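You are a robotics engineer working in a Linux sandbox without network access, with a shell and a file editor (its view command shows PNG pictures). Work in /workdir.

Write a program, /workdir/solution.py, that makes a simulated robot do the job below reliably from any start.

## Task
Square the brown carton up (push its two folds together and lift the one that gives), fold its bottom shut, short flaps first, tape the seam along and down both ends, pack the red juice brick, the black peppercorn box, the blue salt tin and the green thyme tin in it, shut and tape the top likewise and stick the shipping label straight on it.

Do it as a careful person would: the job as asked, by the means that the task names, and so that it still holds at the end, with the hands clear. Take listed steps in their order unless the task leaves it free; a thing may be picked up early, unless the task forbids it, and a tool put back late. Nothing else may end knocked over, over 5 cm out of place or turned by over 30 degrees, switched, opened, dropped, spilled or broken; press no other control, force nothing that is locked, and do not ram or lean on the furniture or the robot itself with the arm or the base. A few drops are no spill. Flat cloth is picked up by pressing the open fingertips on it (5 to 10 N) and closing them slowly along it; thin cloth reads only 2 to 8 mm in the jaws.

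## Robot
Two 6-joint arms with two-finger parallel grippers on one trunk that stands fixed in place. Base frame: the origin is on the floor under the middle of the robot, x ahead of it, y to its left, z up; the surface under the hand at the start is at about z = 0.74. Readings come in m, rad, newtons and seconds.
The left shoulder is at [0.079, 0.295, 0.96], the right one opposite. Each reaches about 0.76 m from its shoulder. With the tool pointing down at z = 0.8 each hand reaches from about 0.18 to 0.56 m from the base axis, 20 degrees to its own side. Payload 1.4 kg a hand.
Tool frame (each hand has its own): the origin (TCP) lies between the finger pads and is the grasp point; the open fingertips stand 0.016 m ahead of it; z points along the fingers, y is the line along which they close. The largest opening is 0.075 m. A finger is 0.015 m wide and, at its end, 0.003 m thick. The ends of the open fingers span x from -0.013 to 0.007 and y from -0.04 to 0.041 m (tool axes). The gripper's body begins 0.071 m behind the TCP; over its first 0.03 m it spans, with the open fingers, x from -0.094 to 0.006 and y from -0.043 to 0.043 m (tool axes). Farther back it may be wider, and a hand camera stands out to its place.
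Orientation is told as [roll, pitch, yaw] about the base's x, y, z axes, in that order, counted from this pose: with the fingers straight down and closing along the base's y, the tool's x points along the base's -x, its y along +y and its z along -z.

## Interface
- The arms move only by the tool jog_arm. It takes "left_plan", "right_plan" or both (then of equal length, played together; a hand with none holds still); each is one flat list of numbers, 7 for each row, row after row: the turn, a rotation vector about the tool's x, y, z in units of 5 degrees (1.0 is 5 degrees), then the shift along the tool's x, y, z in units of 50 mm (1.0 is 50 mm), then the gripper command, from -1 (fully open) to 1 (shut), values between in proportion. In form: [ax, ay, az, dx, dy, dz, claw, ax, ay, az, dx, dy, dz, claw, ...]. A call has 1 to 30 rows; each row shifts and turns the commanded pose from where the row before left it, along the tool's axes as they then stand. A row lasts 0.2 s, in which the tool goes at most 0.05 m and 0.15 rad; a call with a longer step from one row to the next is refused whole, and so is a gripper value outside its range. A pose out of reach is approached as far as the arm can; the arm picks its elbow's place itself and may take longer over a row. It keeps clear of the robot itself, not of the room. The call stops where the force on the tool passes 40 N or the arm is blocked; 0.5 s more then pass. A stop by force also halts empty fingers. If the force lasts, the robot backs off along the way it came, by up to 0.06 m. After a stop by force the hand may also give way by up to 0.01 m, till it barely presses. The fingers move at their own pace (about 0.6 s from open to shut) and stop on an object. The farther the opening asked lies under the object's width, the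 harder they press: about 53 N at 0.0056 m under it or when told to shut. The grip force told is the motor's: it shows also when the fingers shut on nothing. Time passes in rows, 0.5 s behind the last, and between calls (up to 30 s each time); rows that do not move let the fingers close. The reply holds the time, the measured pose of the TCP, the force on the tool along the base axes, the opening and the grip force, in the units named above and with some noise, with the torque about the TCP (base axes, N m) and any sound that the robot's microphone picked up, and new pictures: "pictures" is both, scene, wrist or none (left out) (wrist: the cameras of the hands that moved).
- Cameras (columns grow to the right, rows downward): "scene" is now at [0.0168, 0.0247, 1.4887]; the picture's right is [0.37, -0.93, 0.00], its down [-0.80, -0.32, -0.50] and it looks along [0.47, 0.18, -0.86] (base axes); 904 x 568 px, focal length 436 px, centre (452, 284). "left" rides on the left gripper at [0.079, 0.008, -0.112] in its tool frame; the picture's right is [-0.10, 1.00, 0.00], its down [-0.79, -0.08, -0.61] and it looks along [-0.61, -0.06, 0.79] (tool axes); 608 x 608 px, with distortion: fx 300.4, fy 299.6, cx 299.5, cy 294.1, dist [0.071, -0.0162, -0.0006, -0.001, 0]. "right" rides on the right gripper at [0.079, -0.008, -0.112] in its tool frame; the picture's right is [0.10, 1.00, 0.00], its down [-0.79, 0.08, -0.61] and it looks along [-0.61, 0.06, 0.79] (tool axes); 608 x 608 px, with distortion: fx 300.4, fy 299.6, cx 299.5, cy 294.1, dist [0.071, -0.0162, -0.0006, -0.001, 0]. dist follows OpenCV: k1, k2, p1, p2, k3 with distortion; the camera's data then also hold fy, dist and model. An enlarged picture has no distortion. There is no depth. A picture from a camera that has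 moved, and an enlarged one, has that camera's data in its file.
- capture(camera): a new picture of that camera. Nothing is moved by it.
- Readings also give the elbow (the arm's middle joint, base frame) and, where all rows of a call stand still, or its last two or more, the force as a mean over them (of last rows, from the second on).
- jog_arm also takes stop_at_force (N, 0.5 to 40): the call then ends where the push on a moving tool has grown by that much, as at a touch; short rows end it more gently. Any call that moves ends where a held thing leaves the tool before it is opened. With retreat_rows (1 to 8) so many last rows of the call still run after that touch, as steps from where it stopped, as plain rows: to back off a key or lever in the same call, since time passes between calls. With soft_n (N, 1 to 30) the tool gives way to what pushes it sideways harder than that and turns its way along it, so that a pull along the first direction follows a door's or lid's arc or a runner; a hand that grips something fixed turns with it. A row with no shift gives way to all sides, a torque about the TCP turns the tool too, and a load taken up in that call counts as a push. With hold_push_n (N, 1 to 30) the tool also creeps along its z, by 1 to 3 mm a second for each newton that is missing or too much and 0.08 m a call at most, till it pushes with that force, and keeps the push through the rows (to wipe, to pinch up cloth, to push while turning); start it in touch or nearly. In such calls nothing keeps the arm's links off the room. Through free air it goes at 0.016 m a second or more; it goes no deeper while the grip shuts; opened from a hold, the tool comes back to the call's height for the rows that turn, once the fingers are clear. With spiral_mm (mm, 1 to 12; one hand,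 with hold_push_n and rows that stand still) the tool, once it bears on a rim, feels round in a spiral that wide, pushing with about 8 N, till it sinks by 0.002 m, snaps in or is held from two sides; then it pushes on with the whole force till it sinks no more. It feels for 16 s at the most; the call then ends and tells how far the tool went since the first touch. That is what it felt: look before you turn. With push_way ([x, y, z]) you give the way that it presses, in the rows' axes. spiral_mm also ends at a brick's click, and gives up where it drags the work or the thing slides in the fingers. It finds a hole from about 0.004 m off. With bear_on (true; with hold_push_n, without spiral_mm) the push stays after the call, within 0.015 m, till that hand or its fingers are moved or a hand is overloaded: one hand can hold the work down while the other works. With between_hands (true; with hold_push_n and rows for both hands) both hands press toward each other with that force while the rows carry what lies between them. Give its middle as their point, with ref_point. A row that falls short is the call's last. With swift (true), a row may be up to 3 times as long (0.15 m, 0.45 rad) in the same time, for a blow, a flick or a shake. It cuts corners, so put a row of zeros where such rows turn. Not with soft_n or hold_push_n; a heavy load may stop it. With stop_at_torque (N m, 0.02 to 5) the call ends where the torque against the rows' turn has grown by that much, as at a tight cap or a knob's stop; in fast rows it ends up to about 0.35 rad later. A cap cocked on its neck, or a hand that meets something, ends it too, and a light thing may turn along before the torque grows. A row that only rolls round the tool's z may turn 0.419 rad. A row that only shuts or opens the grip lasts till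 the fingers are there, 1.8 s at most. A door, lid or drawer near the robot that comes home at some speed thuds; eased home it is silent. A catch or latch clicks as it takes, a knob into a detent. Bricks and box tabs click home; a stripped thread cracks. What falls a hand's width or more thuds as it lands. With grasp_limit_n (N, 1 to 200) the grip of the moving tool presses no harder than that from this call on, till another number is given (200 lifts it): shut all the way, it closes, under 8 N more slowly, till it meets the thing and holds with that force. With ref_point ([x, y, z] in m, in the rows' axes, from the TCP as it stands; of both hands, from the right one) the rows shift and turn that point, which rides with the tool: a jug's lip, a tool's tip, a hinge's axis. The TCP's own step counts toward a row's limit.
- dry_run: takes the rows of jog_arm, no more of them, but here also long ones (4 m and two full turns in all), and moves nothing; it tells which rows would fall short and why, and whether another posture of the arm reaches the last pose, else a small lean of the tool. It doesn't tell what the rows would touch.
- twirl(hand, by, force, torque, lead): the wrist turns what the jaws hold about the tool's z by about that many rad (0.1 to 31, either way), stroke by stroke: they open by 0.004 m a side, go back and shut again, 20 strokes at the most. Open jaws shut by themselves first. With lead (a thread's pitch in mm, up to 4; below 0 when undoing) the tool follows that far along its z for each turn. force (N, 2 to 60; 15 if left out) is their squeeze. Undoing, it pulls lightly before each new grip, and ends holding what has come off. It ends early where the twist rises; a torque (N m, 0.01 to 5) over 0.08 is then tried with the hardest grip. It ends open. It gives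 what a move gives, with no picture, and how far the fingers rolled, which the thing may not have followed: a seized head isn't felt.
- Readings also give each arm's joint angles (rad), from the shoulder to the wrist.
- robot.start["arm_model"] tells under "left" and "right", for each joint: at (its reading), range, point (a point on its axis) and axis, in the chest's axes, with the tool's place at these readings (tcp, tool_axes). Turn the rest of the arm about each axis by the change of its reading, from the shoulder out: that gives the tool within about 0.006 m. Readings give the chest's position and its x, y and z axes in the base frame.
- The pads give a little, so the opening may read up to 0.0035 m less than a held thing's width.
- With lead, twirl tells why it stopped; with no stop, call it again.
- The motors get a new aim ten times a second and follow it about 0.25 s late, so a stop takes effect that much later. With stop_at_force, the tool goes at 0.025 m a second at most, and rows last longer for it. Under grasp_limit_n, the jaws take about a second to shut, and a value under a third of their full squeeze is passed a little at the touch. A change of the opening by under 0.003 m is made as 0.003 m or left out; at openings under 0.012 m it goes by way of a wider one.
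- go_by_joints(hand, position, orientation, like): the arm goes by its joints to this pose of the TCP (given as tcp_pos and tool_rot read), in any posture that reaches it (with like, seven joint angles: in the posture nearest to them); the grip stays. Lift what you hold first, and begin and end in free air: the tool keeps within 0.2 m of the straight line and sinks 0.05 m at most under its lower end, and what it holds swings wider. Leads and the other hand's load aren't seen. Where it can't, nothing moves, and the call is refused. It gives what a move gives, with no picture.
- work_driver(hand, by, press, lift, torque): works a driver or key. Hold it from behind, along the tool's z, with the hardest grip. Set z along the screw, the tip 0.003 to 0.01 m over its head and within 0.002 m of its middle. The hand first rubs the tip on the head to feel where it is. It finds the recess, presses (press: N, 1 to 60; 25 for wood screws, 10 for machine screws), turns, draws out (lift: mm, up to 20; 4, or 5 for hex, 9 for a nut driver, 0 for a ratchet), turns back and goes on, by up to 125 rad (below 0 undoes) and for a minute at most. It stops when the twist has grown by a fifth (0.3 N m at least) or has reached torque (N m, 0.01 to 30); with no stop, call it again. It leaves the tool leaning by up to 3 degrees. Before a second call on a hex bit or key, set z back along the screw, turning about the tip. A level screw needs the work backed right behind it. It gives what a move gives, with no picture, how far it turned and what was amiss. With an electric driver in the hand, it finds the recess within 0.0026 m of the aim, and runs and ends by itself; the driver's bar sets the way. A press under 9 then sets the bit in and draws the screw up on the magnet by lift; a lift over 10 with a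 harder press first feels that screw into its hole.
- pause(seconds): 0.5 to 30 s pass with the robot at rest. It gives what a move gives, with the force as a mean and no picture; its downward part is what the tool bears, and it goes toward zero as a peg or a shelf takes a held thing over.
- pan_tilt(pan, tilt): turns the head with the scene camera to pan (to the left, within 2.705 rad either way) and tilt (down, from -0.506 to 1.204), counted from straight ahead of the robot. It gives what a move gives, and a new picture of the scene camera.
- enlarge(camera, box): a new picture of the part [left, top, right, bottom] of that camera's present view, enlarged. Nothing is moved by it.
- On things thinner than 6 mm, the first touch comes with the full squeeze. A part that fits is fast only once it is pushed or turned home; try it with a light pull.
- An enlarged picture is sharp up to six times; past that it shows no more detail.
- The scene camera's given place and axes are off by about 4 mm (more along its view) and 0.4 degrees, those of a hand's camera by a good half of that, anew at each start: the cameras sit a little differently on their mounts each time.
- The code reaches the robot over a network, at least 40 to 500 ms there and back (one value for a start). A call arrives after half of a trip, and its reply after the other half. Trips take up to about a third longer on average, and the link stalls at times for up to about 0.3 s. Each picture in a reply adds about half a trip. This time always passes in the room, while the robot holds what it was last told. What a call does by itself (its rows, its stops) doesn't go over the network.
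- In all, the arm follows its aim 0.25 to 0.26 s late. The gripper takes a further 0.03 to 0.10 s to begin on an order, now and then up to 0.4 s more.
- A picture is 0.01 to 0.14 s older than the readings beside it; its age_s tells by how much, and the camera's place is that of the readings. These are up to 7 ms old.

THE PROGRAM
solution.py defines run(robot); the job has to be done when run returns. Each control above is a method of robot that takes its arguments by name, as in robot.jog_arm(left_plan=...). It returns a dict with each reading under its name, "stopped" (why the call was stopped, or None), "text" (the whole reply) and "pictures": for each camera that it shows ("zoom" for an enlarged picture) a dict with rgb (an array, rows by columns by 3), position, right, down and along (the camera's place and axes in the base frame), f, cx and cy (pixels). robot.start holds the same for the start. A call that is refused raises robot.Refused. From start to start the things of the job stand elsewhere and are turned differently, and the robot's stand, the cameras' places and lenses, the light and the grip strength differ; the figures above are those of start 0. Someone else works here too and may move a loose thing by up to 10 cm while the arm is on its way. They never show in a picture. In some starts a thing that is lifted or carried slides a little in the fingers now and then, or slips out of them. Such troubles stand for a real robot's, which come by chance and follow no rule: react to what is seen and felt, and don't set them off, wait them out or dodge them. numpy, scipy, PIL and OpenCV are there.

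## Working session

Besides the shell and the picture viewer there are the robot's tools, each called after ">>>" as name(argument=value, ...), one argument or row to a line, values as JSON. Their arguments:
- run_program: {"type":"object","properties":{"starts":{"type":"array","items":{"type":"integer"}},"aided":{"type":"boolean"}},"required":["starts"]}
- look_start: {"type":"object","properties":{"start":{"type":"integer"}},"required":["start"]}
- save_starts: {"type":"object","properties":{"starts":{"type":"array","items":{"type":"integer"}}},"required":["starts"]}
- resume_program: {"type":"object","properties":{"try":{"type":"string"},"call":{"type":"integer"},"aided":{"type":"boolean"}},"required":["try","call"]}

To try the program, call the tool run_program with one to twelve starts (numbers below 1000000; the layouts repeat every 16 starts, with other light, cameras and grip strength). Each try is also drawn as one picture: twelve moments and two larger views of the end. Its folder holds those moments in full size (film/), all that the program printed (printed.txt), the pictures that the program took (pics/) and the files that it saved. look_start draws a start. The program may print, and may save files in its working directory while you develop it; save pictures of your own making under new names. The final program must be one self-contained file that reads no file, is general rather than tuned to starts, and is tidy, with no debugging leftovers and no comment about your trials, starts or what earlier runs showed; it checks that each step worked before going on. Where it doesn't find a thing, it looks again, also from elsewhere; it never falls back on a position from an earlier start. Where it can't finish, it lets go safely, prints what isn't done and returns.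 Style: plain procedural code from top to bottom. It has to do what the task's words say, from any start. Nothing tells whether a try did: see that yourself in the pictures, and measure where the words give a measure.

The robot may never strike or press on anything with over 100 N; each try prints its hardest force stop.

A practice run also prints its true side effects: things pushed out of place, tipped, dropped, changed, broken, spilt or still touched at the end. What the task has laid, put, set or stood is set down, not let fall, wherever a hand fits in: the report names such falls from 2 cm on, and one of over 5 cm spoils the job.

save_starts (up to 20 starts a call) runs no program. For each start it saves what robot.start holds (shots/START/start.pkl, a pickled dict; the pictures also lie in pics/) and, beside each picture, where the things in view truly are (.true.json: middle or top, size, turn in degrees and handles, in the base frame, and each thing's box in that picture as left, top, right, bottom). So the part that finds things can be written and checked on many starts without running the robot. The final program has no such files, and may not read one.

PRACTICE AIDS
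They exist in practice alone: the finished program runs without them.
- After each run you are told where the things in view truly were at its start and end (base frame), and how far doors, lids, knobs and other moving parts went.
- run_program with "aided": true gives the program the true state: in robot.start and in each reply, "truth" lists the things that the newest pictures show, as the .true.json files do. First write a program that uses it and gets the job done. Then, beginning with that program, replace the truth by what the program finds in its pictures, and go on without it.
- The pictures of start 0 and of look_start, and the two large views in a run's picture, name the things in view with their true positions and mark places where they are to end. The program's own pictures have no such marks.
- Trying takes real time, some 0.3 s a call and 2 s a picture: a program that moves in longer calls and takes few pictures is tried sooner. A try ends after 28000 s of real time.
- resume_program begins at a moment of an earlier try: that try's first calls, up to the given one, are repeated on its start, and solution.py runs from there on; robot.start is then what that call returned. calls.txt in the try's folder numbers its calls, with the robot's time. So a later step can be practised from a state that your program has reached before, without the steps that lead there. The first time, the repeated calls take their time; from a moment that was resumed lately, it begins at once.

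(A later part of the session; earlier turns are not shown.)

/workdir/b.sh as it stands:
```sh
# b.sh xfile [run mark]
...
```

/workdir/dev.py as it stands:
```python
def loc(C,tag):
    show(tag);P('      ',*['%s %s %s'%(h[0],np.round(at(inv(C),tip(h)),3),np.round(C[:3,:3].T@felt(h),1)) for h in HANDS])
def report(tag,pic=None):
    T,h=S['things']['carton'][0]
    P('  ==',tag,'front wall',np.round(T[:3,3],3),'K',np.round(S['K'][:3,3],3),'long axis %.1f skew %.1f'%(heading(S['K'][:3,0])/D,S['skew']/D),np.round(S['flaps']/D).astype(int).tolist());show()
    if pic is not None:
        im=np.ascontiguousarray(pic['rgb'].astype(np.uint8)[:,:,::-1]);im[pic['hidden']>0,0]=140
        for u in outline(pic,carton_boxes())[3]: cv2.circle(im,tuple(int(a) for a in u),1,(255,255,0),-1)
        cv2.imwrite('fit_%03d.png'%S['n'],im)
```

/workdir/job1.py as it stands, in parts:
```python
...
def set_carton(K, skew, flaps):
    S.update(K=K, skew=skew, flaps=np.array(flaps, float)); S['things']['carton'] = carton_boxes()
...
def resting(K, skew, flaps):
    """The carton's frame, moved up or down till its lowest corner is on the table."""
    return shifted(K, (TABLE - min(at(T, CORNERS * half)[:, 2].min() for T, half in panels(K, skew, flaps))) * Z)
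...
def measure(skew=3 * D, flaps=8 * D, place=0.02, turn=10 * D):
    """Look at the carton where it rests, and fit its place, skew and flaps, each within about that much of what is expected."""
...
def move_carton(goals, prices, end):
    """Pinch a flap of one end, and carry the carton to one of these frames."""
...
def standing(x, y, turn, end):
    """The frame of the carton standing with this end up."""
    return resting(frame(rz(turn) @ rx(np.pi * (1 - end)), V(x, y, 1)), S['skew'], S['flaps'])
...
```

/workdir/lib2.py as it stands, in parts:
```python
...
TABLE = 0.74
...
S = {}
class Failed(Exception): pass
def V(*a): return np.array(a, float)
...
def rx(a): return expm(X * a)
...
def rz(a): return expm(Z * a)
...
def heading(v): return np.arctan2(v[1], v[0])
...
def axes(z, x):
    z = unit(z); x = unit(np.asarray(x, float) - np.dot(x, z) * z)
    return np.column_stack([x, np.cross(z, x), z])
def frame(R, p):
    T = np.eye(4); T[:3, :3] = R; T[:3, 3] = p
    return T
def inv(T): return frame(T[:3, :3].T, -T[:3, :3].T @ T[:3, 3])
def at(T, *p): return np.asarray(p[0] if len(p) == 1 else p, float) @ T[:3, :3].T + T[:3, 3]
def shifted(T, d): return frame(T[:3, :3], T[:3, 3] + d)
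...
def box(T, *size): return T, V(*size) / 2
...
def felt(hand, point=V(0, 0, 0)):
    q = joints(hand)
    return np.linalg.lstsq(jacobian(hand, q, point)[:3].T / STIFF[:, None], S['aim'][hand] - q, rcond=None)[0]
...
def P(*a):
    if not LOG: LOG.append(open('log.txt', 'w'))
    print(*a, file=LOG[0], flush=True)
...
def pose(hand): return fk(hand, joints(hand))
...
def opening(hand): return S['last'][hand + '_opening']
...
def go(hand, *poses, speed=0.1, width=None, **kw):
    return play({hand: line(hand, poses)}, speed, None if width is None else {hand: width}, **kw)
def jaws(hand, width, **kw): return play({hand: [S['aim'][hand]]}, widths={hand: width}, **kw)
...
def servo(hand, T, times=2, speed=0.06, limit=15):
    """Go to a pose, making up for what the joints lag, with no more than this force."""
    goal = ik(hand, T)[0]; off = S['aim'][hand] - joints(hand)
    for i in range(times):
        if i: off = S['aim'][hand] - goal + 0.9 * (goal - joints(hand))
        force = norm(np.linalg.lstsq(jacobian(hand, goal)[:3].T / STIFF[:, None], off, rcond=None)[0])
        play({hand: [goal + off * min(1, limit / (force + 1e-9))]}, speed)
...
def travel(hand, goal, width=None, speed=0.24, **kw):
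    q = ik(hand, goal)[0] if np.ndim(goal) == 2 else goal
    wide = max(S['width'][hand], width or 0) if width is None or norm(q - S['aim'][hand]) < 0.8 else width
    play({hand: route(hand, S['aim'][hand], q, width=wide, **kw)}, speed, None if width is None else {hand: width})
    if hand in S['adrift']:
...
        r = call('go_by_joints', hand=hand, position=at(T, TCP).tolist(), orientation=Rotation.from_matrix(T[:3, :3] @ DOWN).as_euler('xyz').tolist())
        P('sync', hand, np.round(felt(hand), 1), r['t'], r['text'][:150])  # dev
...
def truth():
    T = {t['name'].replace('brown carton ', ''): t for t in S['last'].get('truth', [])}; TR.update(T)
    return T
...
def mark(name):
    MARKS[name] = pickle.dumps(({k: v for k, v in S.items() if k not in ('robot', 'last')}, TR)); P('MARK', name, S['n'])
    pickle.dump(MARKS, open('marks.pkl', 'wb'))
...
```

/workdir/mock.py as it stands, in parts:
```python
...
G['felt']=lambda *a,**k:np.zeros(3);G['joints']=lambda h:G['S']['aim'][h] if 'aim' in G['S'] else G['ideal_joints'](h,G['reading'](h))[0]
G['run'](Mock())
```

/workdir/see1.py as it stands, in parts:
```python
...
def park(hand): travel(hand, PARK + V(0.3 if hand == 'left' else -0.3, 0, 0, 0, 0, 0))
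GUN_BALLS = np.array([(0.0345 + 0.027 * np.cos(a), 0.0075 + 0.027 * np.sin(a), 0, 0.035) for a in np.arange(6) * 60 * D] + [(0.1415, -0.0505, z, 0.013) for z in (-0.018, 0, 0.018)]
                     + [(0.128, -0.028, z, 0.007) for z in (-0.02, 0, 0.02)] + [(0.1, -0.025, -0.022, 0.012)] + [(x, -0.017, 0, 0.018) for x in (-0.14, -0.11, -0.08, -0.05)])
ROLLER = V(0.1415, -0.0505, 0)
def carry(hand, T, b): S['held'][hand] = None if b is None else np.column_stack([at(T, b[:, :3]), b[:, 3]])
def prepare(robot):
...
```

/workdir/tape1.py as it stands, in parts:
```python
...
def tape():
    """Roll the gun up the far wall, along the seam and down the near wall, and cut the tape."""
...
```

```bash
cd /workdir && cat > gun0.py <<'E'
# ---- the tape gun
def gun_boxes(G): return [box(shifted(G, G[:3, :3] @ middle), *size) for middle, size in (((0.0345, 0.0075, 0), (0.11, 0.11, 0.058)), ((0.12, -0.03, 0), (0.07, 0.065, 0.058)), ((-0.09, -0.017, 0), (0.13, 0.024, 0.034)))]
def set_gun(G): S['gun'] = G; S['things']['gun'] = gun_boxes(G)
def gun_at(x, y, turn): return frame(rz(turn), V(x, y, TABLE + 0.029))
def gun_grip(taping):
    """The hand's pose in the gun's frame; for taping, the camera is on the roller's side."""
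    z = V(np.sin(15 * D * taping), 0, -np.cos(15 * D * taping))
    return frame(axes(z, X if taping else -X), V(-0.05, -0.017, 0) + z * 0.018)
def take_gun(taping):
    S['grip'] = grip = gun_grip(taping); T = S['gun'] @ grip
    travel('right', shifted(T, 0.07 * Z), 0.06); go('right', T); servo('right', T); jaws('right', 0)
    if not 0.015 < opening('right') < 0.028: raise Failed('the gun is not in the hand')
    del S['things']['gun']; carry('right', inv(grip), GUN_BALLS); S['load']['right'] = 3.8 * Z, at(inv(grip), 0.02, -0.005, 0)
    go('right', shifted(T, 0.08 * Z))
    gun('lifted')  # dev
def put_gun(G):
    T = G @ S['grip']; travel('right', shifted(T, 0.08 * Z), speed=0.15); go('right', shifted(T, 0.01 * Z)); servo('right', shifted(T, 0.004 * Z))
    S['load']['right'] = None; go('right', T, speed=0.05); jaws('right', 0.06); carry('right', None, None); set_gun(G); go('right', shifted(T, 0.08 * Z))
    gun('put')  # dev
def gun(tag):  # dev
    g=truth().get('red tape gun');G=pose('right')@inv(S['grip']);E=inv(G)
    P('   gun',tag,g and g['centre'],'off',(np.round(at(E,g['centre'])*1e3),g['yaw'],g['tilt']) if g else None,'| model',round(heading(G[:3,0])/D),round(np.arccos(G[2,2])/D),'beta',round(np.arcsin(G[2,1])/D),'roller',np.round(at(G,ROLLER),3),'F',np.round(felt('right',at(inv(S['grip']),ROLLER)),1),'o',opening('right'))
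E
cat >> job1.py <<'E'
def turn_upright():
    """Lay the carton on its side by one of the flaps that it stands on."""
    K = S['K']; ways_ = list(itertools.product((1, -1), np.arange(-60, 61, 15), (0, -0.03, 0.03), (0, 0.03, -0.03)))
    goals = [resting(frame(rz(turn * D) @ K[:3, :3] @ rx(side * 90 * D), K[:3, 3] + V(x, y, 0)), S['skew'], S['flaps']) for side, turn, x, y in ways_]
    return move_carton(goals, [abs(turn) * 0.004 + 2 * np.hypot(x, y) for _, turn, x, y in ways_], 1)
E
cat > x12.py <<'E'
def run(robot):
    st=prepare(robot)
    if st=='gun':
        f=S['flaps'].copy();f[1]=0;f[0,[1,3]]=88*D;set_carton(S['K'],S['skew'],f)
        S['load']['right']=(3.8*Z,at(inv(S['grip']),0.02,-0.005,0))
        P('taped',tape());park('left');put_gun(gun_at(0.53,-0.27,72*D));park('right');measure(1*D,1*D);mark('taped');st='taped'
    if st=='taped':
        park(turn_upright());measure(1*D,8*D);mark('side');st='side'
    if st=='side':
        c=list(itertools.product((0.43,0.46),(0,0.02,-0.02),(163,155,-17,-25)))
        park(move_carton([standing(x,y,t*D,1) for x,y,t in c],[abs(x-0.43)+abs(y)+0.003*((163-t)%180) for x,y,t in c],1));measure(1*D,8*D);mark('upright')
E
sh b.sh x12.py 056 gun; sed -i "s/^G\['run'\](Mock())/if os.environ.get('PATCH'): exec(os.environ['PATCH'],G)\nG['run'](Mock())/" mock.py
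PATCH="
def roll(H,into,step,goal,tilt,hold):
    p=roller(H)*V(1,0,1);p=p+unit(step)*(goal-dot(p,unit(step)));press_roller(H,p,tilt(p),0*Z,hold)
def bear(hand,T,force=0,point=0): return list(ik(hand,np.reshape(T,(-1,4,4)))[0])
def opening(h): return 0.022
" python mock.py 6; grep -v '^#\|^   T\|^      \|roller' log.txt | cut -c1-200
```

```text
runs/056_start6 call 236
  chose left [-0.02, -0.02, 20, 150, 180] 0.015 {'reach': ((0.15), 0, [-0.6, 0.8, 0.7, 1.3, -0.1, 0.1])}

taped False
  == measured 1.00 front wall [ 0.395 -0.082  0.869] K [ 0.42  -0.009  0.869] long axis 163.2 skew 87.6 [[90, 90, 90, 90], [0, 0, 0, 0]]
MARK taped 285
  search 0.56 price 0.06
  chose left [1, -42, 0, 1] -1.0491 {'reach': ((-0.49), 10, [-1.1, 1.5, 2.2, -2.0, 1.3, 1.5]), 'table': ((-0.043), 9), 'plate': ((-0.02), 10), 'carton': ((-0.017), 4)}
  chose right [1, -36, 0, -1] -0.0483 {'table': ((-0.043), 9), 'plate': ((-0.048), 0)}
  chose left [1, -39, 0, -1] 0.004 {'red juice brick': ((0.004), 0), 'carton': ((0.006), 1)}
  chose right [-1, -42, 0, -1] -1.0949 {'reach': ((-0.95), 7, [0.9, 1.6, 1.8, -2.5, 0.1, 0.1]), 'table': ((-0.125), 8), 'plate': ((-0.052), 10), 'carton': ((-0.017), 5)}
  chose left [-1, -42, 0, -1] -1.0157 {'reach': ((-0.16), 10, [-1.1, 0.8, 2.6, -1.7, 1.2, 1.5]), 'plate': ((-0.038), 10), 'carton': ((-0.018), 9)}
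  chose right [-1, -42, 0, -1] -0.0322 {'reach': ((0.06), 10, [1.2, 0.8, 2.2, -1.5, -1.0, 1.6]), 'plate': ((-0.032), 10), 'carton': ((-0.018), 1)}
  chose left [-1, -36, 0, 1] -1.1038 {'reach': ((-1.04), 10, [-0.7, 1.2, 0.2, 1.8, 0.6, -1.7]), 'carton': ((-0.012), 8)}
  chose right [1, -42, 0, 1] -1.0666 {'reach': ((-0.67), 7, [0.4, 1.7, 1.4, -2.2, 0.6, 0.4]), 'table': ((-0.131), 10), 'plate': ((-0.031), 10), 'carton': ((-0.018), 1), 'gun': ((0.002), 1)}
move left 9 [ 0.42  -0.009  0.818] 148.21506114628866 0.5639002995638855
  chose right [0, 0, 15, 210, 180] 0.0198 {'reach': ((0.2), 0, [0.7, 0.7, 0.8, 1.3, -0.1, 0.4])}
  == measured 1.00 front wall [ 0.417 -0.008  0.742] K [ 0.42  -0.009  0.818] long axis 148.2 skew 87.6 [[90, 90, 90, 90], [0, 0, 0, 0]]
MARK side 314
  search 0.9 price 0.00
  chose left [1, 45, 0.05, -1] -1.0055 {'reach': ((-0.06), 0, [0.1, 1.4, 1.8, -1.6, -1.4, -1.6]), 'table': ((-0.043), 1), 'red juice brick': ((-0.049), 2), 'black peppercorn box': ((-0.013), 0), 'gree
  chose right [1, 0, 0.05, 1] -1.0895 {'reach': ((-0.9), 0, [1.2, 1.9, 0.2, 2.4, -1.3, -1.7]), 'table': ((-0.076), 1), 'plate': ((-0.05), 0), 'carton': ((-0.013), 1)}
  chose left [1, 60, 0.05, -1] -1.0327 {'reach': ((-0.33), 10, [-0.9, 0.8, 0.9, 1.9, 0.4, -2.3]), 'red juice brick': ((0.004), 1)}
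  chose right [1, 0, 0.05, -1] -1.0708 {'reach': ((-0.71), 0, [0.9, 1.3, 0.2, 1.6, 0.1, -0.1]), 'carton': ((-0.016), 2)}
  chose left [-1, 45, 0.05, 1] 0.012 {}
  chose right [-1, 0, 0.05, -1] -1.1143 {'reach': ((-1.14), 0, [1.2, 1.7, 0.2, 2.7, -1.3, -1.7]), 'plate': ((-0.023), 10), 'carton': ((-0.008), 3)}
  chose left [-1, 60, 0.05, 1] -1.1464 {'reach': ((-1.46), 0, [-0.1, 1.6, 0.2, 2.0, -0.9, -0.9]), 'carton': ((0.001), 8)}
  chose right [-1, -15, 0.05, 1] -1.0612 {'reach': ((-0.61), 2, [0.5, 1.3, 0.2, 1.3, 0.2, -0.5]), 'carton': ((-0.015), 2), 'gun': ((-0.02), 10)}
move left 10 [0.43  0.    0.795] 163.0 0.9
  == measured 1.00 front wall [0.449 0.074 0.795] K [0.43  0.    0.795] long axis 163.0 skew 87.6 [[90, 90, 90, 90], [0, 0, 0, 0]]
MARK upright 334
```

```bash
cd /workdir && ls && wc -l lib2.py see1.py gun0.py job1.py tape1.py job1_old.py dev.py x12.py solution.py && cat x12.py && cat b.sh
```

```text
b.sh
body.py
cal.pkl
dev.py
dv.py
fit_063.png
fit_072.png
fit_105.png
fit_109.png
fit_111.png
fit_113.png
fit_123.png
fit_128.png
fit_130.png
fit_131.png
fit_134.png
fit_136.png
fit_138.png
fit_150.png
fit_155.png
fit_167.png
fit_168.png
fit_172.png
fit_177.png
fit_182.png
fit_187.png
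fit_195.png
fit_196.png
fit_199.png
fit_215.png
fit_285.png
fit_314.png
fit_334.png
gun0.py
job1.py
job1_old.py
kin.py
l.sh
last.sh
lib0.py
lib1.py
lib2.py
log.txt
m.sh
marks.pkl
mk.py
mock.py
mont.py
off.py
pics
r.sh
runs
see1.py
shots
solution.py
start0
t1.py
t2.py
t3.py
t4.py
t5.py
t6.py
t7.py
t8.py
tab.py
tape1.py
v
x1.py
x10.py
x11.py
x12.py
x2.py
x3.py
x4.py
x5.py
x6.py
x7.py
x8.py
x9.py
   334 lib2.py
   147 see1.py
    22 gun0.py
   217 job1.py
    83 tape1.py
   118 job1_old.py
     9 dev.py
    11 x12.py
   825 solution.py
  1766 total
def run(robot):
    st=prepare(robot)
    if st=='gun':
        f=S['flaps'].copy();f[1]=0;f[0,[1,3]]=88*D;set_carton(S['K'],S['skew'],f)
        S['load']['right']=(3.8*Z,at(inv(S['grip']),0.02,-0.005,0))
        P('taped',tape());park('left');put_gun(gun_at(0.53,-0.27,72*D));park('right');measure(1*D,1*D);mark('taped');st='taped'
    if st=='taped':
        park(turn_upright());measure(1*D,8*D);mark('side');st='side'
    if st=='side':
        c=list(itertools.product((0.43,0.46),(0,0.02,-0.02),(163,155,-17,-25)))
        park(move_carton([standing(x,y,t*D,1) for x,y,t in c],[abs(x-0.43)+abs(y)+0.003*((163-t)%180) for x,y,t in c],1));measure(1*D,8*D);mark('upright')
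# b.sh xfile [run mark]
python mk.py lib2.py see1.py gun0.py job1.py tape1.py dev.py "$@"
```

```bash
cd /workdir && cat lib2.py
```

```text
import numpy as np, cv2, itertools, pickle, re
from scipy.spatial.transform import Rotation
np.set_printoptions(suppress=True, precision=4, linewidth=200)
HANDS = ('left', 'right')
OTHER = {'left': 'right', 'right': 'left'}
TABLE = 0.74
D = np.pi / 180
S = {}
class Failed(Exception): pass
def V(*a): return np.array(a, float)
X, Y, Z = np.eye(3)
DOWN = np.diag([-1., 1., -1.])
def norm(v): return np.linalg.norm(v, axis=-1)
def unit(v): return np.asarray(v, float) / norm(v)[..., None]
def expm(w): return cv2.Rodrigues(np.asarray(w, float))[0]
def logm(R): return Rotation.from_matrix(R).as_rotvec()
def rx(a): return expm(X * a)
def ry(a): return expm(Y * a)
def rz(a): return expm(Z * a)
def wrap(a): return (a + np.pi) % (2 * np.pi) - np.pi
def heading(v): return np.arctan2(v[1], v[0])
def level(a): return V(np.cos(a), np.sin(a), 0)
def axes(z, x):
    z = unit(z); x = unit(np.asarray(x, float) - np.dot(x, z) * z)
    return np.column_stack([x, np.cross(z, x), z])
def frame(R, p):
    T = np.eye(4); T[:3, :3] = R; T[:3, 3] = p
    return T
def inv(T): return frame(T[:3, :3].T, -T[:3, :3].T @ T[:3, 3])
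def at(T, *p): return np.asarray(p[0] if len(p) == 1 else p, float) @ T[:3, :3].T + T[:3, 3]
def shifted(T, d): return frame(T[:3, :3], T[:3, 3] + d)
def between(a, b, t): return frame(a[:3, :3] @ expm(logm(a[:3, :3].T @ b[:3, :3]) * t), a[:3, 3] + (b[:3, 3] - a[:3, 3]) * t)
# ---- the arms; a pose is the frame of the fingertips
BASE = {'left': V(0.06, 0.3, 0.96), 'right': V(0.06, -0.3, 0.96)}
UPPER, FORE, FORE_BEND, LINK = 0.264, np.hypot(0.245, 0.06), np.arctan2(0.06, 0.245), 0.074
TCP = V(0, 0, -0.016)
WRIST = V(-0.044, 0, -0.1823)
LOW = V(-2.58, -1.535, 0.035, -1.535, -1.535, -2.059)
HIGH = V(2.58, 2.059, 3.054, 1.535, 1.535, 2.059)
STIFF = V(80, 80, 80, 10, 10, 10)
SAG = 0.12
S['fix'] = {h: np.zeros(24) for h in HANDS}
def dot(a, b): return np.sum(a * b, -1)
def ideal_joints(hand, T):
    T = np.asarray(T); x, z = T[..., :3, 0], T[..., :3, 2]
    w = T[..., :3, 3] + T[..., :3, :3] @ WRIST - BASE[hand]
    turn = np.arctan2(w[..., 1], w[..., 0])
    out = np.stack([np.cos(turn), np.sin(turn), 0 * turn], -1)
    swing = np.arcsin(np.clip(dot(z, np.cross(Z, out)), -1, 1))
    dip = np.arctan2(-z[..., 2], dot(z, out))
    r, h = dot(w, out) - 0.02 - LINK * np.cos(dip), w[..., 2] + LINK * np.sin(dip)
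    d = np.hypot(r, h)
    bend = np.arccos(np.clip((d * d - UPPER ** 2 - FORE ** 2) / (2 * UPPER * FORE), -1, 1))
    shoulder = np.arctan2(r, h) - np.arctan2(FORE * np.sin(bend), UPPER + FORE * np.cos(bend))
    x0 = -np.sin(dip)[..., None] * out - np.cos(dip)[..., None] * Z
    q = np.stack([turn, shoulder, bend + FORE_BEND, wrap(dip + np.pi / 2 - shoulder - bend - FORE_BEND), swing, np.arctan2(dot(np.cross(x0, x), z), dot(x0, x))], -1)
    return q, d
def ideal_links(hand, q):
    q = np.asarray(q, float)[..., None]; c, s = np.cos, np.sin
    out = c(q[..., 0, :]) * X + s(q[..., 0, :]) * Y
    lean = lambda a: s(a) * out + c(a) * Z
    a = q[..., 1, :] + q[..., 2, :]; b = a + q[..., 3, :]
    shoulder = BASE[hand] + 0.02 * out
    elbow = shoulder + UPPER * lean(q[..., 1, :])
    f = elbow + FORE * lean(a - FORE_BEND); w = f + LINK * lean(b)
    z = lean(b) * c(q[..., 4, :]) + np.cross(Z, out) * s(q[..., 4, :]); x0 = lean(b + np.pi / 2)
    x = x0 * c(q[..., 5, :]) + np.cross(z, x0) * s(q[..., 5, :])
    T = np.zeros(q.shape[:-2] + (4, 4)); T[..., 3, 3] = 1
    T[..., :3, :3] = np.stack([x, np.cross(z, x), z], -1); T[..., :3, 3] = w - T[..., :3, :3] @ WRIST
    balls = [shoulder + (elbow - shoulder) * t for t in (0.5, 0.75, 1)] + [f - t * lean(a) for t in (0.22, 0.16, 0.11, 0.055, 0)] + [w - 0.062 * x0, (w + f) / 2 - 0.03 * x0]
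    return T, np.stack(balls, -2)
ARM_RADII = V(0.04, 0.04, 0.048, 0.048, 0.042, 0.038, 0.036, 0.04, 0.042, 0.03)
def nudge(x): return frame(expm(x[:3]), x[3:])
def slack(q, fix):
    """How far the joints truly stand from their readings: a fixed part and the sag under the arm's weight."""
    a = q[..., 1] + q[..., 2]; b = a + q[..., 3]
    wrist = 1.1 * np.sin(b); elbow = wrist + 4.4 * np.sin(a - FORE_BEND)
    load = np.stack([0 * a, elbow + 7.8 * np.sin(q[..., 1]), elbow, wrist, 0.43 * np.cos(b) * np.sin(q[..., 4]), 0 * a], -1)
    return fix[:6] + (SAG + fix[6:12]) * load / STIFF
def seat(hand, fix): return shifted(nudge(fix[12:18]), BASE[hand] - expm(fix[12:15]) @ BASE[hand])
def links(hand, q, fix=None):
    """True poses for joint readings, and the middles of the balls that cover the arm."""
    fix = S['fix'][hand] if fix is None else fix; q = np.asarray(q, float)
    T, arm = ideal_links(hand, q + slack(q, fix)); B = seat(hand, fix)
    return B @ T, at(B, arm)
def fk(hand, q): return links(hand, q)[0]
def ik(hand, T):
    """Joint readings for true poses, and how far (rad) they keep from the arm's limits."""
    q, d = ideal_joints(hand, inv(seat(hand, S['fix'][hand])) @ np.asarray(T)); q = q - slack(q - slack(q, S['fix'][hand]), S['fix'][hand])
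    return q, np.minimum(np.minimum(q - LOW, HIGH - q).min(-1), (UPPER + FORE - d) * 10)
FINGER = np.array([(0.002, 0.001, -0.003, 0.003), (-0.008, 0.001, -0.003, 0.003), (0.001, 0.002, -0.016, 0.004), (-0.014, 0.002, -0.016, 0.004), (0, 0.003, -0.031, 0.005), (-0.022, 0.003, -0.031, 0.005),
                   (-0.002, 0.007, -0.051, 0.008), (-0.02, 0.007, -0.051, 0.008), (-0.038, 0.007, -0.051, 0.008), (-0.006, 0.014, -0.076, 0.014), (-0.04, 0.014, -0.076, 0.014), (-0.078, 0.012, -0.079, 0.013)])
PALM = np.array([(-0.044, 0, -0.182, 0.033), (-0.044, 0, -0.146, 0.031), (0.085, 0, -0.138, 0.02), (0.055, 0, -0.143, 0.013), (0.033, 0, -0.145, 0.012), (0.01, 0, -0.147, 0.012)]
                + [(x, y, -0.103, 0.017) for x in (-0.078, -0.044, -0.01) for y in (-0.028, 0, 0.028)])
def hand_balls(width, held=None):
    one = FINGER + V(0, width / 2, 0, 0)
    return np.vstack([np.stack([one, one * V(1, -1, 1, 1)], 1).reshape(-1, 4), PALM] + ([] if held is None else [held]))
def balls(hand, q, width=None):
    T, arm = links(hand, q)
    b = hand_balls(S['width'][hand] if width is None else width, S['held'][hand])
    return np.concatenate([b[:, :3] @ np.swapaxes(T[..., :3, :3], -1, -2) + T[..., None, :3, 3], arm], -2), np.r_[b[:, 3], ARM_RADII]
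def box(T, *size): return T, V(*size) / 2
def box_gap(b, P):
    d = np.abs((P - b[0][..., None, :3, 3]) @ b[0][..., :3, :3]) - b[1]
    return norm(np.maximum(d, 0)) + np.minimum(d.max(-1), 0)
def gap(hand, q, width=None, touch=(), skip=(), tips=16, other=None, carton=None):
    """The least room (m) round the arm. The fingertips may touch the things in touch; those in skip don't count."""
    P, r = balls(hand, q, width); least = np.full(P.shape[:-2], 1.0)
    for name, boxes in {**S['things'], **({'carton': carton} if carton else {})}.items():
        if name in skip: continue
        k = tips if name in touch else 0
        for b in boxes: least = np.minimum(least, (box_gap(b, P[..., k:, :]) - r[k:]).min(-1))
    if 'arm' not in skip:
        O, o = balls(OTHER[hand], np.reshape([joints(OTHER[hand]), S['aim'][OTHER[hand]]] if other is None else other, (-1, 6))); O, o = O.reshape(-1, 3), np.tile(o, len(O))
        d2 = dot(P, P)[..., None] + dot(O, O) - 2 * P @ O.T
        least = np.minimum(least, (np.sqrt(np.maximum(d2, 0)) - r[:, None] - o).min((-1, -2)) - 0.005)
    n = len(r) - len(ARM_RADII)
    own = norm(P[..., :n, None, :] - np.concatenate([P[..., n:n + 3, :], np.broadcast_to(BASE[hand], P[..., :1, :].shape)], -2)[..., None, :, :]) - r[:n, None] - 0.05
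    return np.minimum(least, own.min((-1, -2)))
def jacobian(hand, q, point=V(0, 0, 0)):
    T = fk(hand, q + 1e-4 * np.vstack([np.zeros(6), np.eye(6)]))
    p = T[:, :3, 3] + T[:, :3, :3] @ point
    return np.hstack([p[1:] - p[0], logm(T[1:, :3, :3] @ T[0, :3, :3].T)]).T / 1e-4
def give(hand, q, force, point=V(0, 0, 0)):
    """How far the soft joints yield while the hand pushes with this force."""
    return jacobian(hand, q, point)[:3].T @ force / STIFF
def droop(hand, Q):
    """How far the joints yield under what the hand holds."""
    return np.array([give(hand, q, *S['load'][hand]) if S['load'][hand] else 0 * q for q in Q])
def felt(hand, point=V(0, 0, 0)):
    q = joints(hand)
    return np.linalg.lstsq(jacobian(hand, q, point)[:3].T / STIFF[:, None], S['aim'][hand] - q, rcond=None)[0]
# ---- calls
LOG = []
def P(*a):
    if not LOG: LOG.append(open('log.txt', 'w'))
    print(*a, file=LOG[0], flush=True)
def reading(hand):
    r = S['last']; R = Rotation.from_euler('xyz', r[hand + '_tool_rot']).as_matrix() @ DOWN
    return frame(R, r[hand + '_tcp_pos'] - R @ TCP)
def pose(hand): return fk(hand, joints(hand))
def tip(hand): return pose(hand)[:3, 3]
def joints(hand): return ideal_joints(hand, reading(hand))[0]
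def opening(hand): return S['last'][hand + '_opening']
def begin(robot):
    S.update(robot=robot, last=robot.start, n=0, heard='', adrift=set(), held={h: None for h in HANDS}, load={h: None for h in HANDS}, rng=np.random.default_rng(0))
    S['aim'], S['sent'] = [{h: joints(h) for h in HANDS} for _ in range(2)]
    S['width'] = {h: min(opening(h), 0.075) for h in HANDS}
    S['things'] = {'table': [box(frame(np.eye(3), (0.5, 0, TABLE - 0.1)), 3, 3, 0.2)], 'plate': [box(frame(np.eye(3), (0, 0, 0.87)), 0.314, 0.82, 0.05)],
                   'mast': [box(frame(np.eye(3), (-0.04, 0, 1.25)), 0.08, 0.08, 0.7)]}
def call(name, **kw):
    r = getattr(S['robot'], name)(**kw); S['n'] += 1
    if 'left_tcp_pos' in r: S['last'] = r
    S['heard'] += ' '.join(re.findall('heard:(.*)', r['text']))
    truth()
    return r
def note(hand, sent): S['sent'][hand] = sent; S['aim'][hand] = sent - droop(hand, [sent - droop(hand, [sent])[0]])[0]
def play(ways, speed=0.24, widths=None, rest=0, **kw):
    """Send the arms' aims through lists of joint angles of equal length."""
    S['width'].update(widths or {})
    ways = {h: np.vstack([S['sent'][h], np.clip(w + droop(h, w), LOW + V(0, 0, 0.4, 0, 0, 0) + 0.02, HIGH - 0.02)]) for h, w in ways.items()}
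    n = len(next(iter(ways.values()))); fine = np.linspace(0, n - 1, 8 * n - 7)
    along = lambda w, t: np.stack([np.interp(t, np.arange(n), c) for c in w.T], -1)
    cost = np.full(len(fine) - 1, 1e-6)
    for h, w in ways.items():
        Q = along(w, fine); T = fk(h, Q)
        turn = norm(logm(np.swapaxes(T[:-1, :3, :3], 1, 2) @ T[1:, :3, :3]))
        cost = np.max([cost, norm(np.diff(T[:, :3, 3] + T[:, :3, :3] @ TCP, axis=0)) / 0.2 / speed, turn / min(0.14, speed * 1.2), np.abs(np.diff(Q, axis=0)).max(1) / 0.2], 0)
    total = np.r_[0, np.cumsum(cost)]
    times = np.r_[np.interp(np.linspace(0, total[-1], int(np.ceil(total[-1] * 1.03)) + 1), total, fine), [n - 1] * rest]
    ways = {h: along(w, times) for h, w in ways.items()}
    for i in range(0, len(times) - 1, 30):
        plans = {}
        for h, w in ways.items():
            T = ideal_links(h, w[i:i + 31])[0] @ frame(np.eye(3), TCP); step = np.linalg.inv(T[:-1]) @ T[1:]
            claw = np.full(len(step), np.clip(1 - S['width'][h] / 0.0375, -1, 1))
            plans[h + '_plan'] = np.column_stack([logm(step[:, :3, :3]) / (5 * D), step[:, :3, 3] / 0.05, claw]).ravel().tolist()
        r = call('jog_arm', **plans, **kw)
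        for h, w in ways.items(): note(h, w[i:i + 31][-1])
        extra = [l for l in r['text'].split('\n') if not l.startswith(('t:', 'left_', 'right_', 'chest', 'head', 'stops so far', 'left joints', 'right joints'))]
        P('#%d t=%.1f' % (S['n'], r['t']), ' | '.join('%s p=%s F=%s o=%.4f' % (h[0], tip(h), np.round(felt(h), 1), opening(h)) for h in ways), *extra)
        if r['stopped'] or 'out of reach' in r['text']:
            P('!!', r['stopped'])
            bearing = {h: [S['aim'][h]] for h in HANDS if h not in ways and norm(felt(h)) > 3}
            for h in HANDS if r['stopped'] else ways: note(h, joints(h)); S['adrift'].add(h)
            P('   ft', *[S['last'][h + '_ft_force'] for h in HANDS])  # dev
            if 'left the tool' in r['text'] and all(S['held'][h] is None for h in ways):
                row = min(i + int(re.search(r'row (\d+)', r['stopped'])[1]), len(times) - 1)
                if bearing: play(bearing)
                return play({h: w[row:] for h, w in ways.items()}, speed, **kw)
            raise Failed(r['stopped'] or 'out of reach')
    return r
def line(hand, poses, start=None, step=0.012):
    """Joint angles along straight lines through the poses."""
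    way, a = [], fk(hand, S['aim'][hand]) if start is None else start
    for b in poses:
        n = int(max(norm(b[:3, 3] - a[:3, 3]) / step, norm(logm(a[:3, :3].T @ b[:3, :3])) / 0.08)) + 1
        way += [between(a, b, (k + 1) / n) for k in range(n)]; a = b
    q, m = ik(hand, way)
    if m.min() < 0: P('UNREACHABLE', hand, q[m.argmin()], m.min())
    return q
def go(hand, *poses, speed=0.1, width=None, **kw):
    return play({hand: line(hand, poses)}, speed, None if width is None else {hand: width}, **kw)
def jaws(hand, width, **kw): return play({hand: [S['aim'][hand]]}, widths={hand: width}, **kw)
def bear(hand, T, force=0 * Z, point=0 * Z):
    """The aims with which the hand stands at these poses while it pushes with these forces."""
    q = ik(hand, np.reshape(T, (-1, 4, 4)))[0]
    return [a + give(hand, a, f, point) for a, f in zip(q, np.broadcast_to(force, (len(q), 3)))]
def push(hand, T, force, speed=0.06, point=0 * Z, **kw): return play({hand: bear(hand, T, force, point)}, speed, **kw)
def servo(hand, T, times=2, speed=0.06, limit=15):
    """Go to a pose, making up for what the joints lag, with no more than this force."""
    goal = ik(hand, T)[0]; off = S['aim'][hand] - joints(hand)
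    for i in range(times):
        if i: off = S['aim'][hand] - goal + 0.9 * (goal - joints(hand))
        force = norm(np.linalg.lstsq(jacobian(hand, goal)[:3].T / STIFF[:, None], off, rcond=None)[0])
        play({hand: [goal + off * min(1, limit / (force + 1e-9))]}, speed)
def route(hand, a, b, room=0.025, **kw):
    """A free way through joint space from a to b; near its ends it may be as tight as they are."""
    ends = gap(hand, np.array([a, b]), **kw); rng = S['rng']
    def free(u, v):
        Q = np.linspace(u, v, int(np.abs(u - v).max() / 0.04) + 2)
        need = np.minimum(room, np.minimum(ends[0] - 0.002 + 0.05 * norm(Q - a), ends[1] - 0.002 + 0.05 * norm(Q - b)))
        return (gap(hand, Q, **kw) >= need).all()
    if free(a, b): return [b]
    trees = [[(a, None)], [(b, None)]]
    def trace(node): return [] if node is None else trace(node[1]) + [node[0]]
    for k in range(3000):
        one, two = trees[k % 2], trees[1 - k % 2]
        goal = np.clip(a + (b - a) * rng.random() + rng.normal(size=6) * rng.choice([0.2, 0.5, 1.0]) + V(0, -0.2, 0, 0, 0, 0), LOW + V(0.1, 0.8, 0.7, 0.1, 0.3, 0.1), HIGH - V(0.1, 0.1, 0.3, 0.1, 0.3, 0.1))
        near = min(one, key=lambda n: norm(n[0] - goal)); q = near[0] + (goal - near[0]) * min(1, 0.5 / norm(goal - near[0]))
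        if not free(near[0], q): continue
        one.append((q, near)); meet = min(two, key=lambda n: norm(n[0] - q))
        if free(q, meet[0]):
            way = trace(one[-1]) + trace(meet)[::-1]; way = way[::-1] if k % 2 else way
            for _ in range(30):
                way = [p for u, v in zip(way, way[1:]) for p in ([u, (u + v) / 2] if len(way) < 6 else [u])] + [b]
                i, j = sorted(rng.choice(len(way), 2, replace=False))
                if j > i + 1 and free(way[i], way[j]): way = way[:i + 1] + way[j:]
            return way[1:]
    raise Failed('no free way for the %s hand' % hand)
def travel(hand, goal, width=None, speed=0.24, **kw):
    q = ik(hand, goal)[0] if np.ndim(goal) == 2 else goal
    wide = max(S['width'][hand], width or 0) if width is None or norm(q - S['aim'][hand]) < 0.8 else width
    play({hand: route(hand, S['aim'][hand], q, width=wide, **kw)}, speed, None if width is None else {hand: width})
    if hand in S['adrift']:
        T = ideal_links(hand, S['sent'][hand])[0]; S['adrift'].remove(hand)
        r = call('go_by_joints', hand=hand, position=at(T, TCP).tolist(), orientation=Rotation.from_matrix(T[:3, :3] @ DOWN).as_euler('xyz').tolist())
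        P('sync', hand, np.round(felt(hand), 1), r['t'], r['text'][:150])  # dev
def ways(make, *ranges):
    """The lists of poses that make gives for all settings, and a small price for those that come later in their ranges."""
    index = list(itertools.product(*[range(len(r)) for r in ranges]))
    WHICH.append([[r[i] for r, i in zip(ranges, k)] for k in index])  # dev
    return np.array([make(*[r[i] for r, i in zip(ranges, k)]) for k in index]), np.sum(index, 1) * 3e-4, WHICH[-1]
def pick(hand, T, options, enough=0.02, **kw):
    """The best of these ways, laid into the frame T, and its room and reach as a share of enough."""
    poses = T @ options[0]; q, m = ik(hand, poses)
    score = np.minimum(m.min(1) * 0.1, (1.5 - np.abs(np.diff(q, axis=1)).max((1, 2), initial=0)) * 0.1); ok = score > 0
    if ok.any(): score[ok] = np.minimum(score[ok], gap(hand, q[ok], **kw).min(1))
    score = np.minimum(score, enough) - ~ok; k = (score - options[1]).argmax()
    if not S.get('quiet'): P('  chose', hand, options[2][k], round(score[k], 4), why(hand, poses[k], enough, **kw))  # dev
    return poses[k], score[k] / enough
def tool(lean, toward, camera, *p):
    """A pose with the fingers tilted from straight down toward a heading, and the camera so far round from that heading, in degrees."""
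    return frame(aim_axes(lean * D, toward * D, (toward + camera) * D), p[0] if len(p) == 1 else p)
def place(x, y, turn): return frame(rz(turn), V(x, y, TABLE))
GRID = np.array(list(itertools.product(np.linspace(-1, 1, 7), np.linspace(-1, 1, 5), [0])))
def clearance(boxes, skip=()):
    """The least room between these boards and the other things."""
    P = np.vstack([at(T, GRID * half) for T, half in boxes])
    return min(box_gap(b, P).min() for name, others in S['things'].items() if name not in ('table', 'carton', *skip) for b in others)
def inside(P):
    """How far these points keep from the table's edges."""
    return (S['top'][1][:2] - np.abs(at(inv(S['top'][0]), P)[..., :2])).min()
def search(rate, choices, prices):
    """The choice with the best rating less its price; a rating is 1 at most."""
    best = -np.inf, None; S['quiet'] = True
    for k in np.argsort(prices):
        if 1 - prices[k] <= best[0]: break
        worst = 1
        for r in rate(choices[k]):
            worst = min(worst, r)
            if worst - prices[k] <= best[0]: break
        else: best = worst - prices[k], choices[k], worst
    S['quiet'] = False; P('  search', np.round(best[2], 2), 'price %.2f' % (best[2] - best[0]))
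    return best[1:]
def aim_axes(lean, toward, camera):
    """Fingers tilted by lean from straight down toward a heading, with the camera on the side of another heading."""
    return expm(level(toward - np.pi / 2) * lean) @ rz(camera + np.pi) @ DOWN
PARK = V(0, -0.35, 1.5, 1.25, 0, 0)
def project(pic, Pt):
    Pt = np.asarray(Pt, float) - pic['position']
    z = Pt @ pic['along']; x = Pt @ pic['right'] / z; y = Pt @ pic['down'] / z
    if 'dist' in pic:
        k1, k2, p1, p2, k3 = pic['dist']; r2 = x * x + y * y; g = 1 + k1 * r2 + k2 * r2 * r2
        x, y = x * g + 2 * p1 * x * y + p2 * (r2 + 2 * x * x), y * g + p1 * (r2 + 2 * y * y) + 2 * p2 * x * y
    return np.stack([pic['cx'] + pic['f'] * x, pic['cy'] + pic.get('fy', pic['f']) * y], -1)
# ---- practice only
WHICH = []
def why(hand, poses, enough, skip=(), force=None, **kw):
    q, m = ik(hand, np.array(poses)); names = list(S['things']) + ['arm']; out = {'reach': (round(m.min(), 2), int(m.argmin()), np.round(q[m.argmin()], 1).tolist())} if m.min() < enough * 10 else {}
    for n in names + ['self']:
        g = gap(hand, q, skip=[k for k in names if k != n or k in skip], **kw)
        if g.min() < enough: out[n] = (round(g.min(), 3), int(g.argmin()))
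    return str(out).replace('np.float64', '')
TR = {}
def truth():
    T = {t['name'].replace('brown carton ', ''): t for t in S['last'].get('truth', [])}; TR.update(T)
    return T
def show(tag=''):
    T = truth(); c = T.get('brown carton')
    P('   T', tag, (c['centre'], c['yaw'], c['tilt']) if c else None, ' '.join('%s:%.0f' % (''.join(w[0] for w in n.split()), t['now']) for n, t in sorted(T.items()) if abs(t.get('now', 0)) > 2 and n not in ('back wall',)))
def snap(tag=''):
    r = call('capture', camera='scene'); show(tag); return r
def zoom(camera, point, half=100):
    r = call('capture', camera=camera); u = project(r['pictures'][camera], point); h, w = r['pictures'][camera]['rgb'].shape[:2]
    u = np.clip(u, half, (w - half, h - half))
    return call('enlarge', camera=camera, box=[int(u[0] - half), int(u[1] - half), int(u[0] + half), int(u[1] + half)])
def true_frame(name): return frame(rz(TR[name]['yaw'] * D), TR[name]['centre'])
def true_things():
    truth()
    for n, t in TR.items():
        if 'size' in t and 'centre' in t and n not in ('brown carton', 'shipping label'): S['things'][n] = [box(true_frame(n), *t['size'])]
    if 'red tape gun' in TR:
        G = true_frame('red tape gun')
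        S['things']['red tape gun'] = [box(G @ frame(np.eye(3), c), *s) for c, s in (((0.0345, 0.0075, 0), (0.11, 0.11, 0.058)), ((0.12, -0.03, 0), (0.07, 0.065, 0.058)), ((-0.09, -0.017, 0), (0.13, 0.024, 0.034)))]
MARKS = {}
def mark(name):
    MARKS[name] = pickle.dumps(({k: v for k, v in S.items() if k not in ('robot', 'last')}, TR)); P('MARK', name, S['n'])
    pickle.dump(MARKS, open('marks.pkl', 'wb'))
def restore():
    import base64, zlib
    if 'STATE' not in globals(): return None
    s, t = pickle.loads(zlib.decompress(base64.b64decode(STATE[1]))); S.update(s); TR.update(t); S['sent'] = s.get('sent', dict(s['aim']))
    return STATE[0]
```

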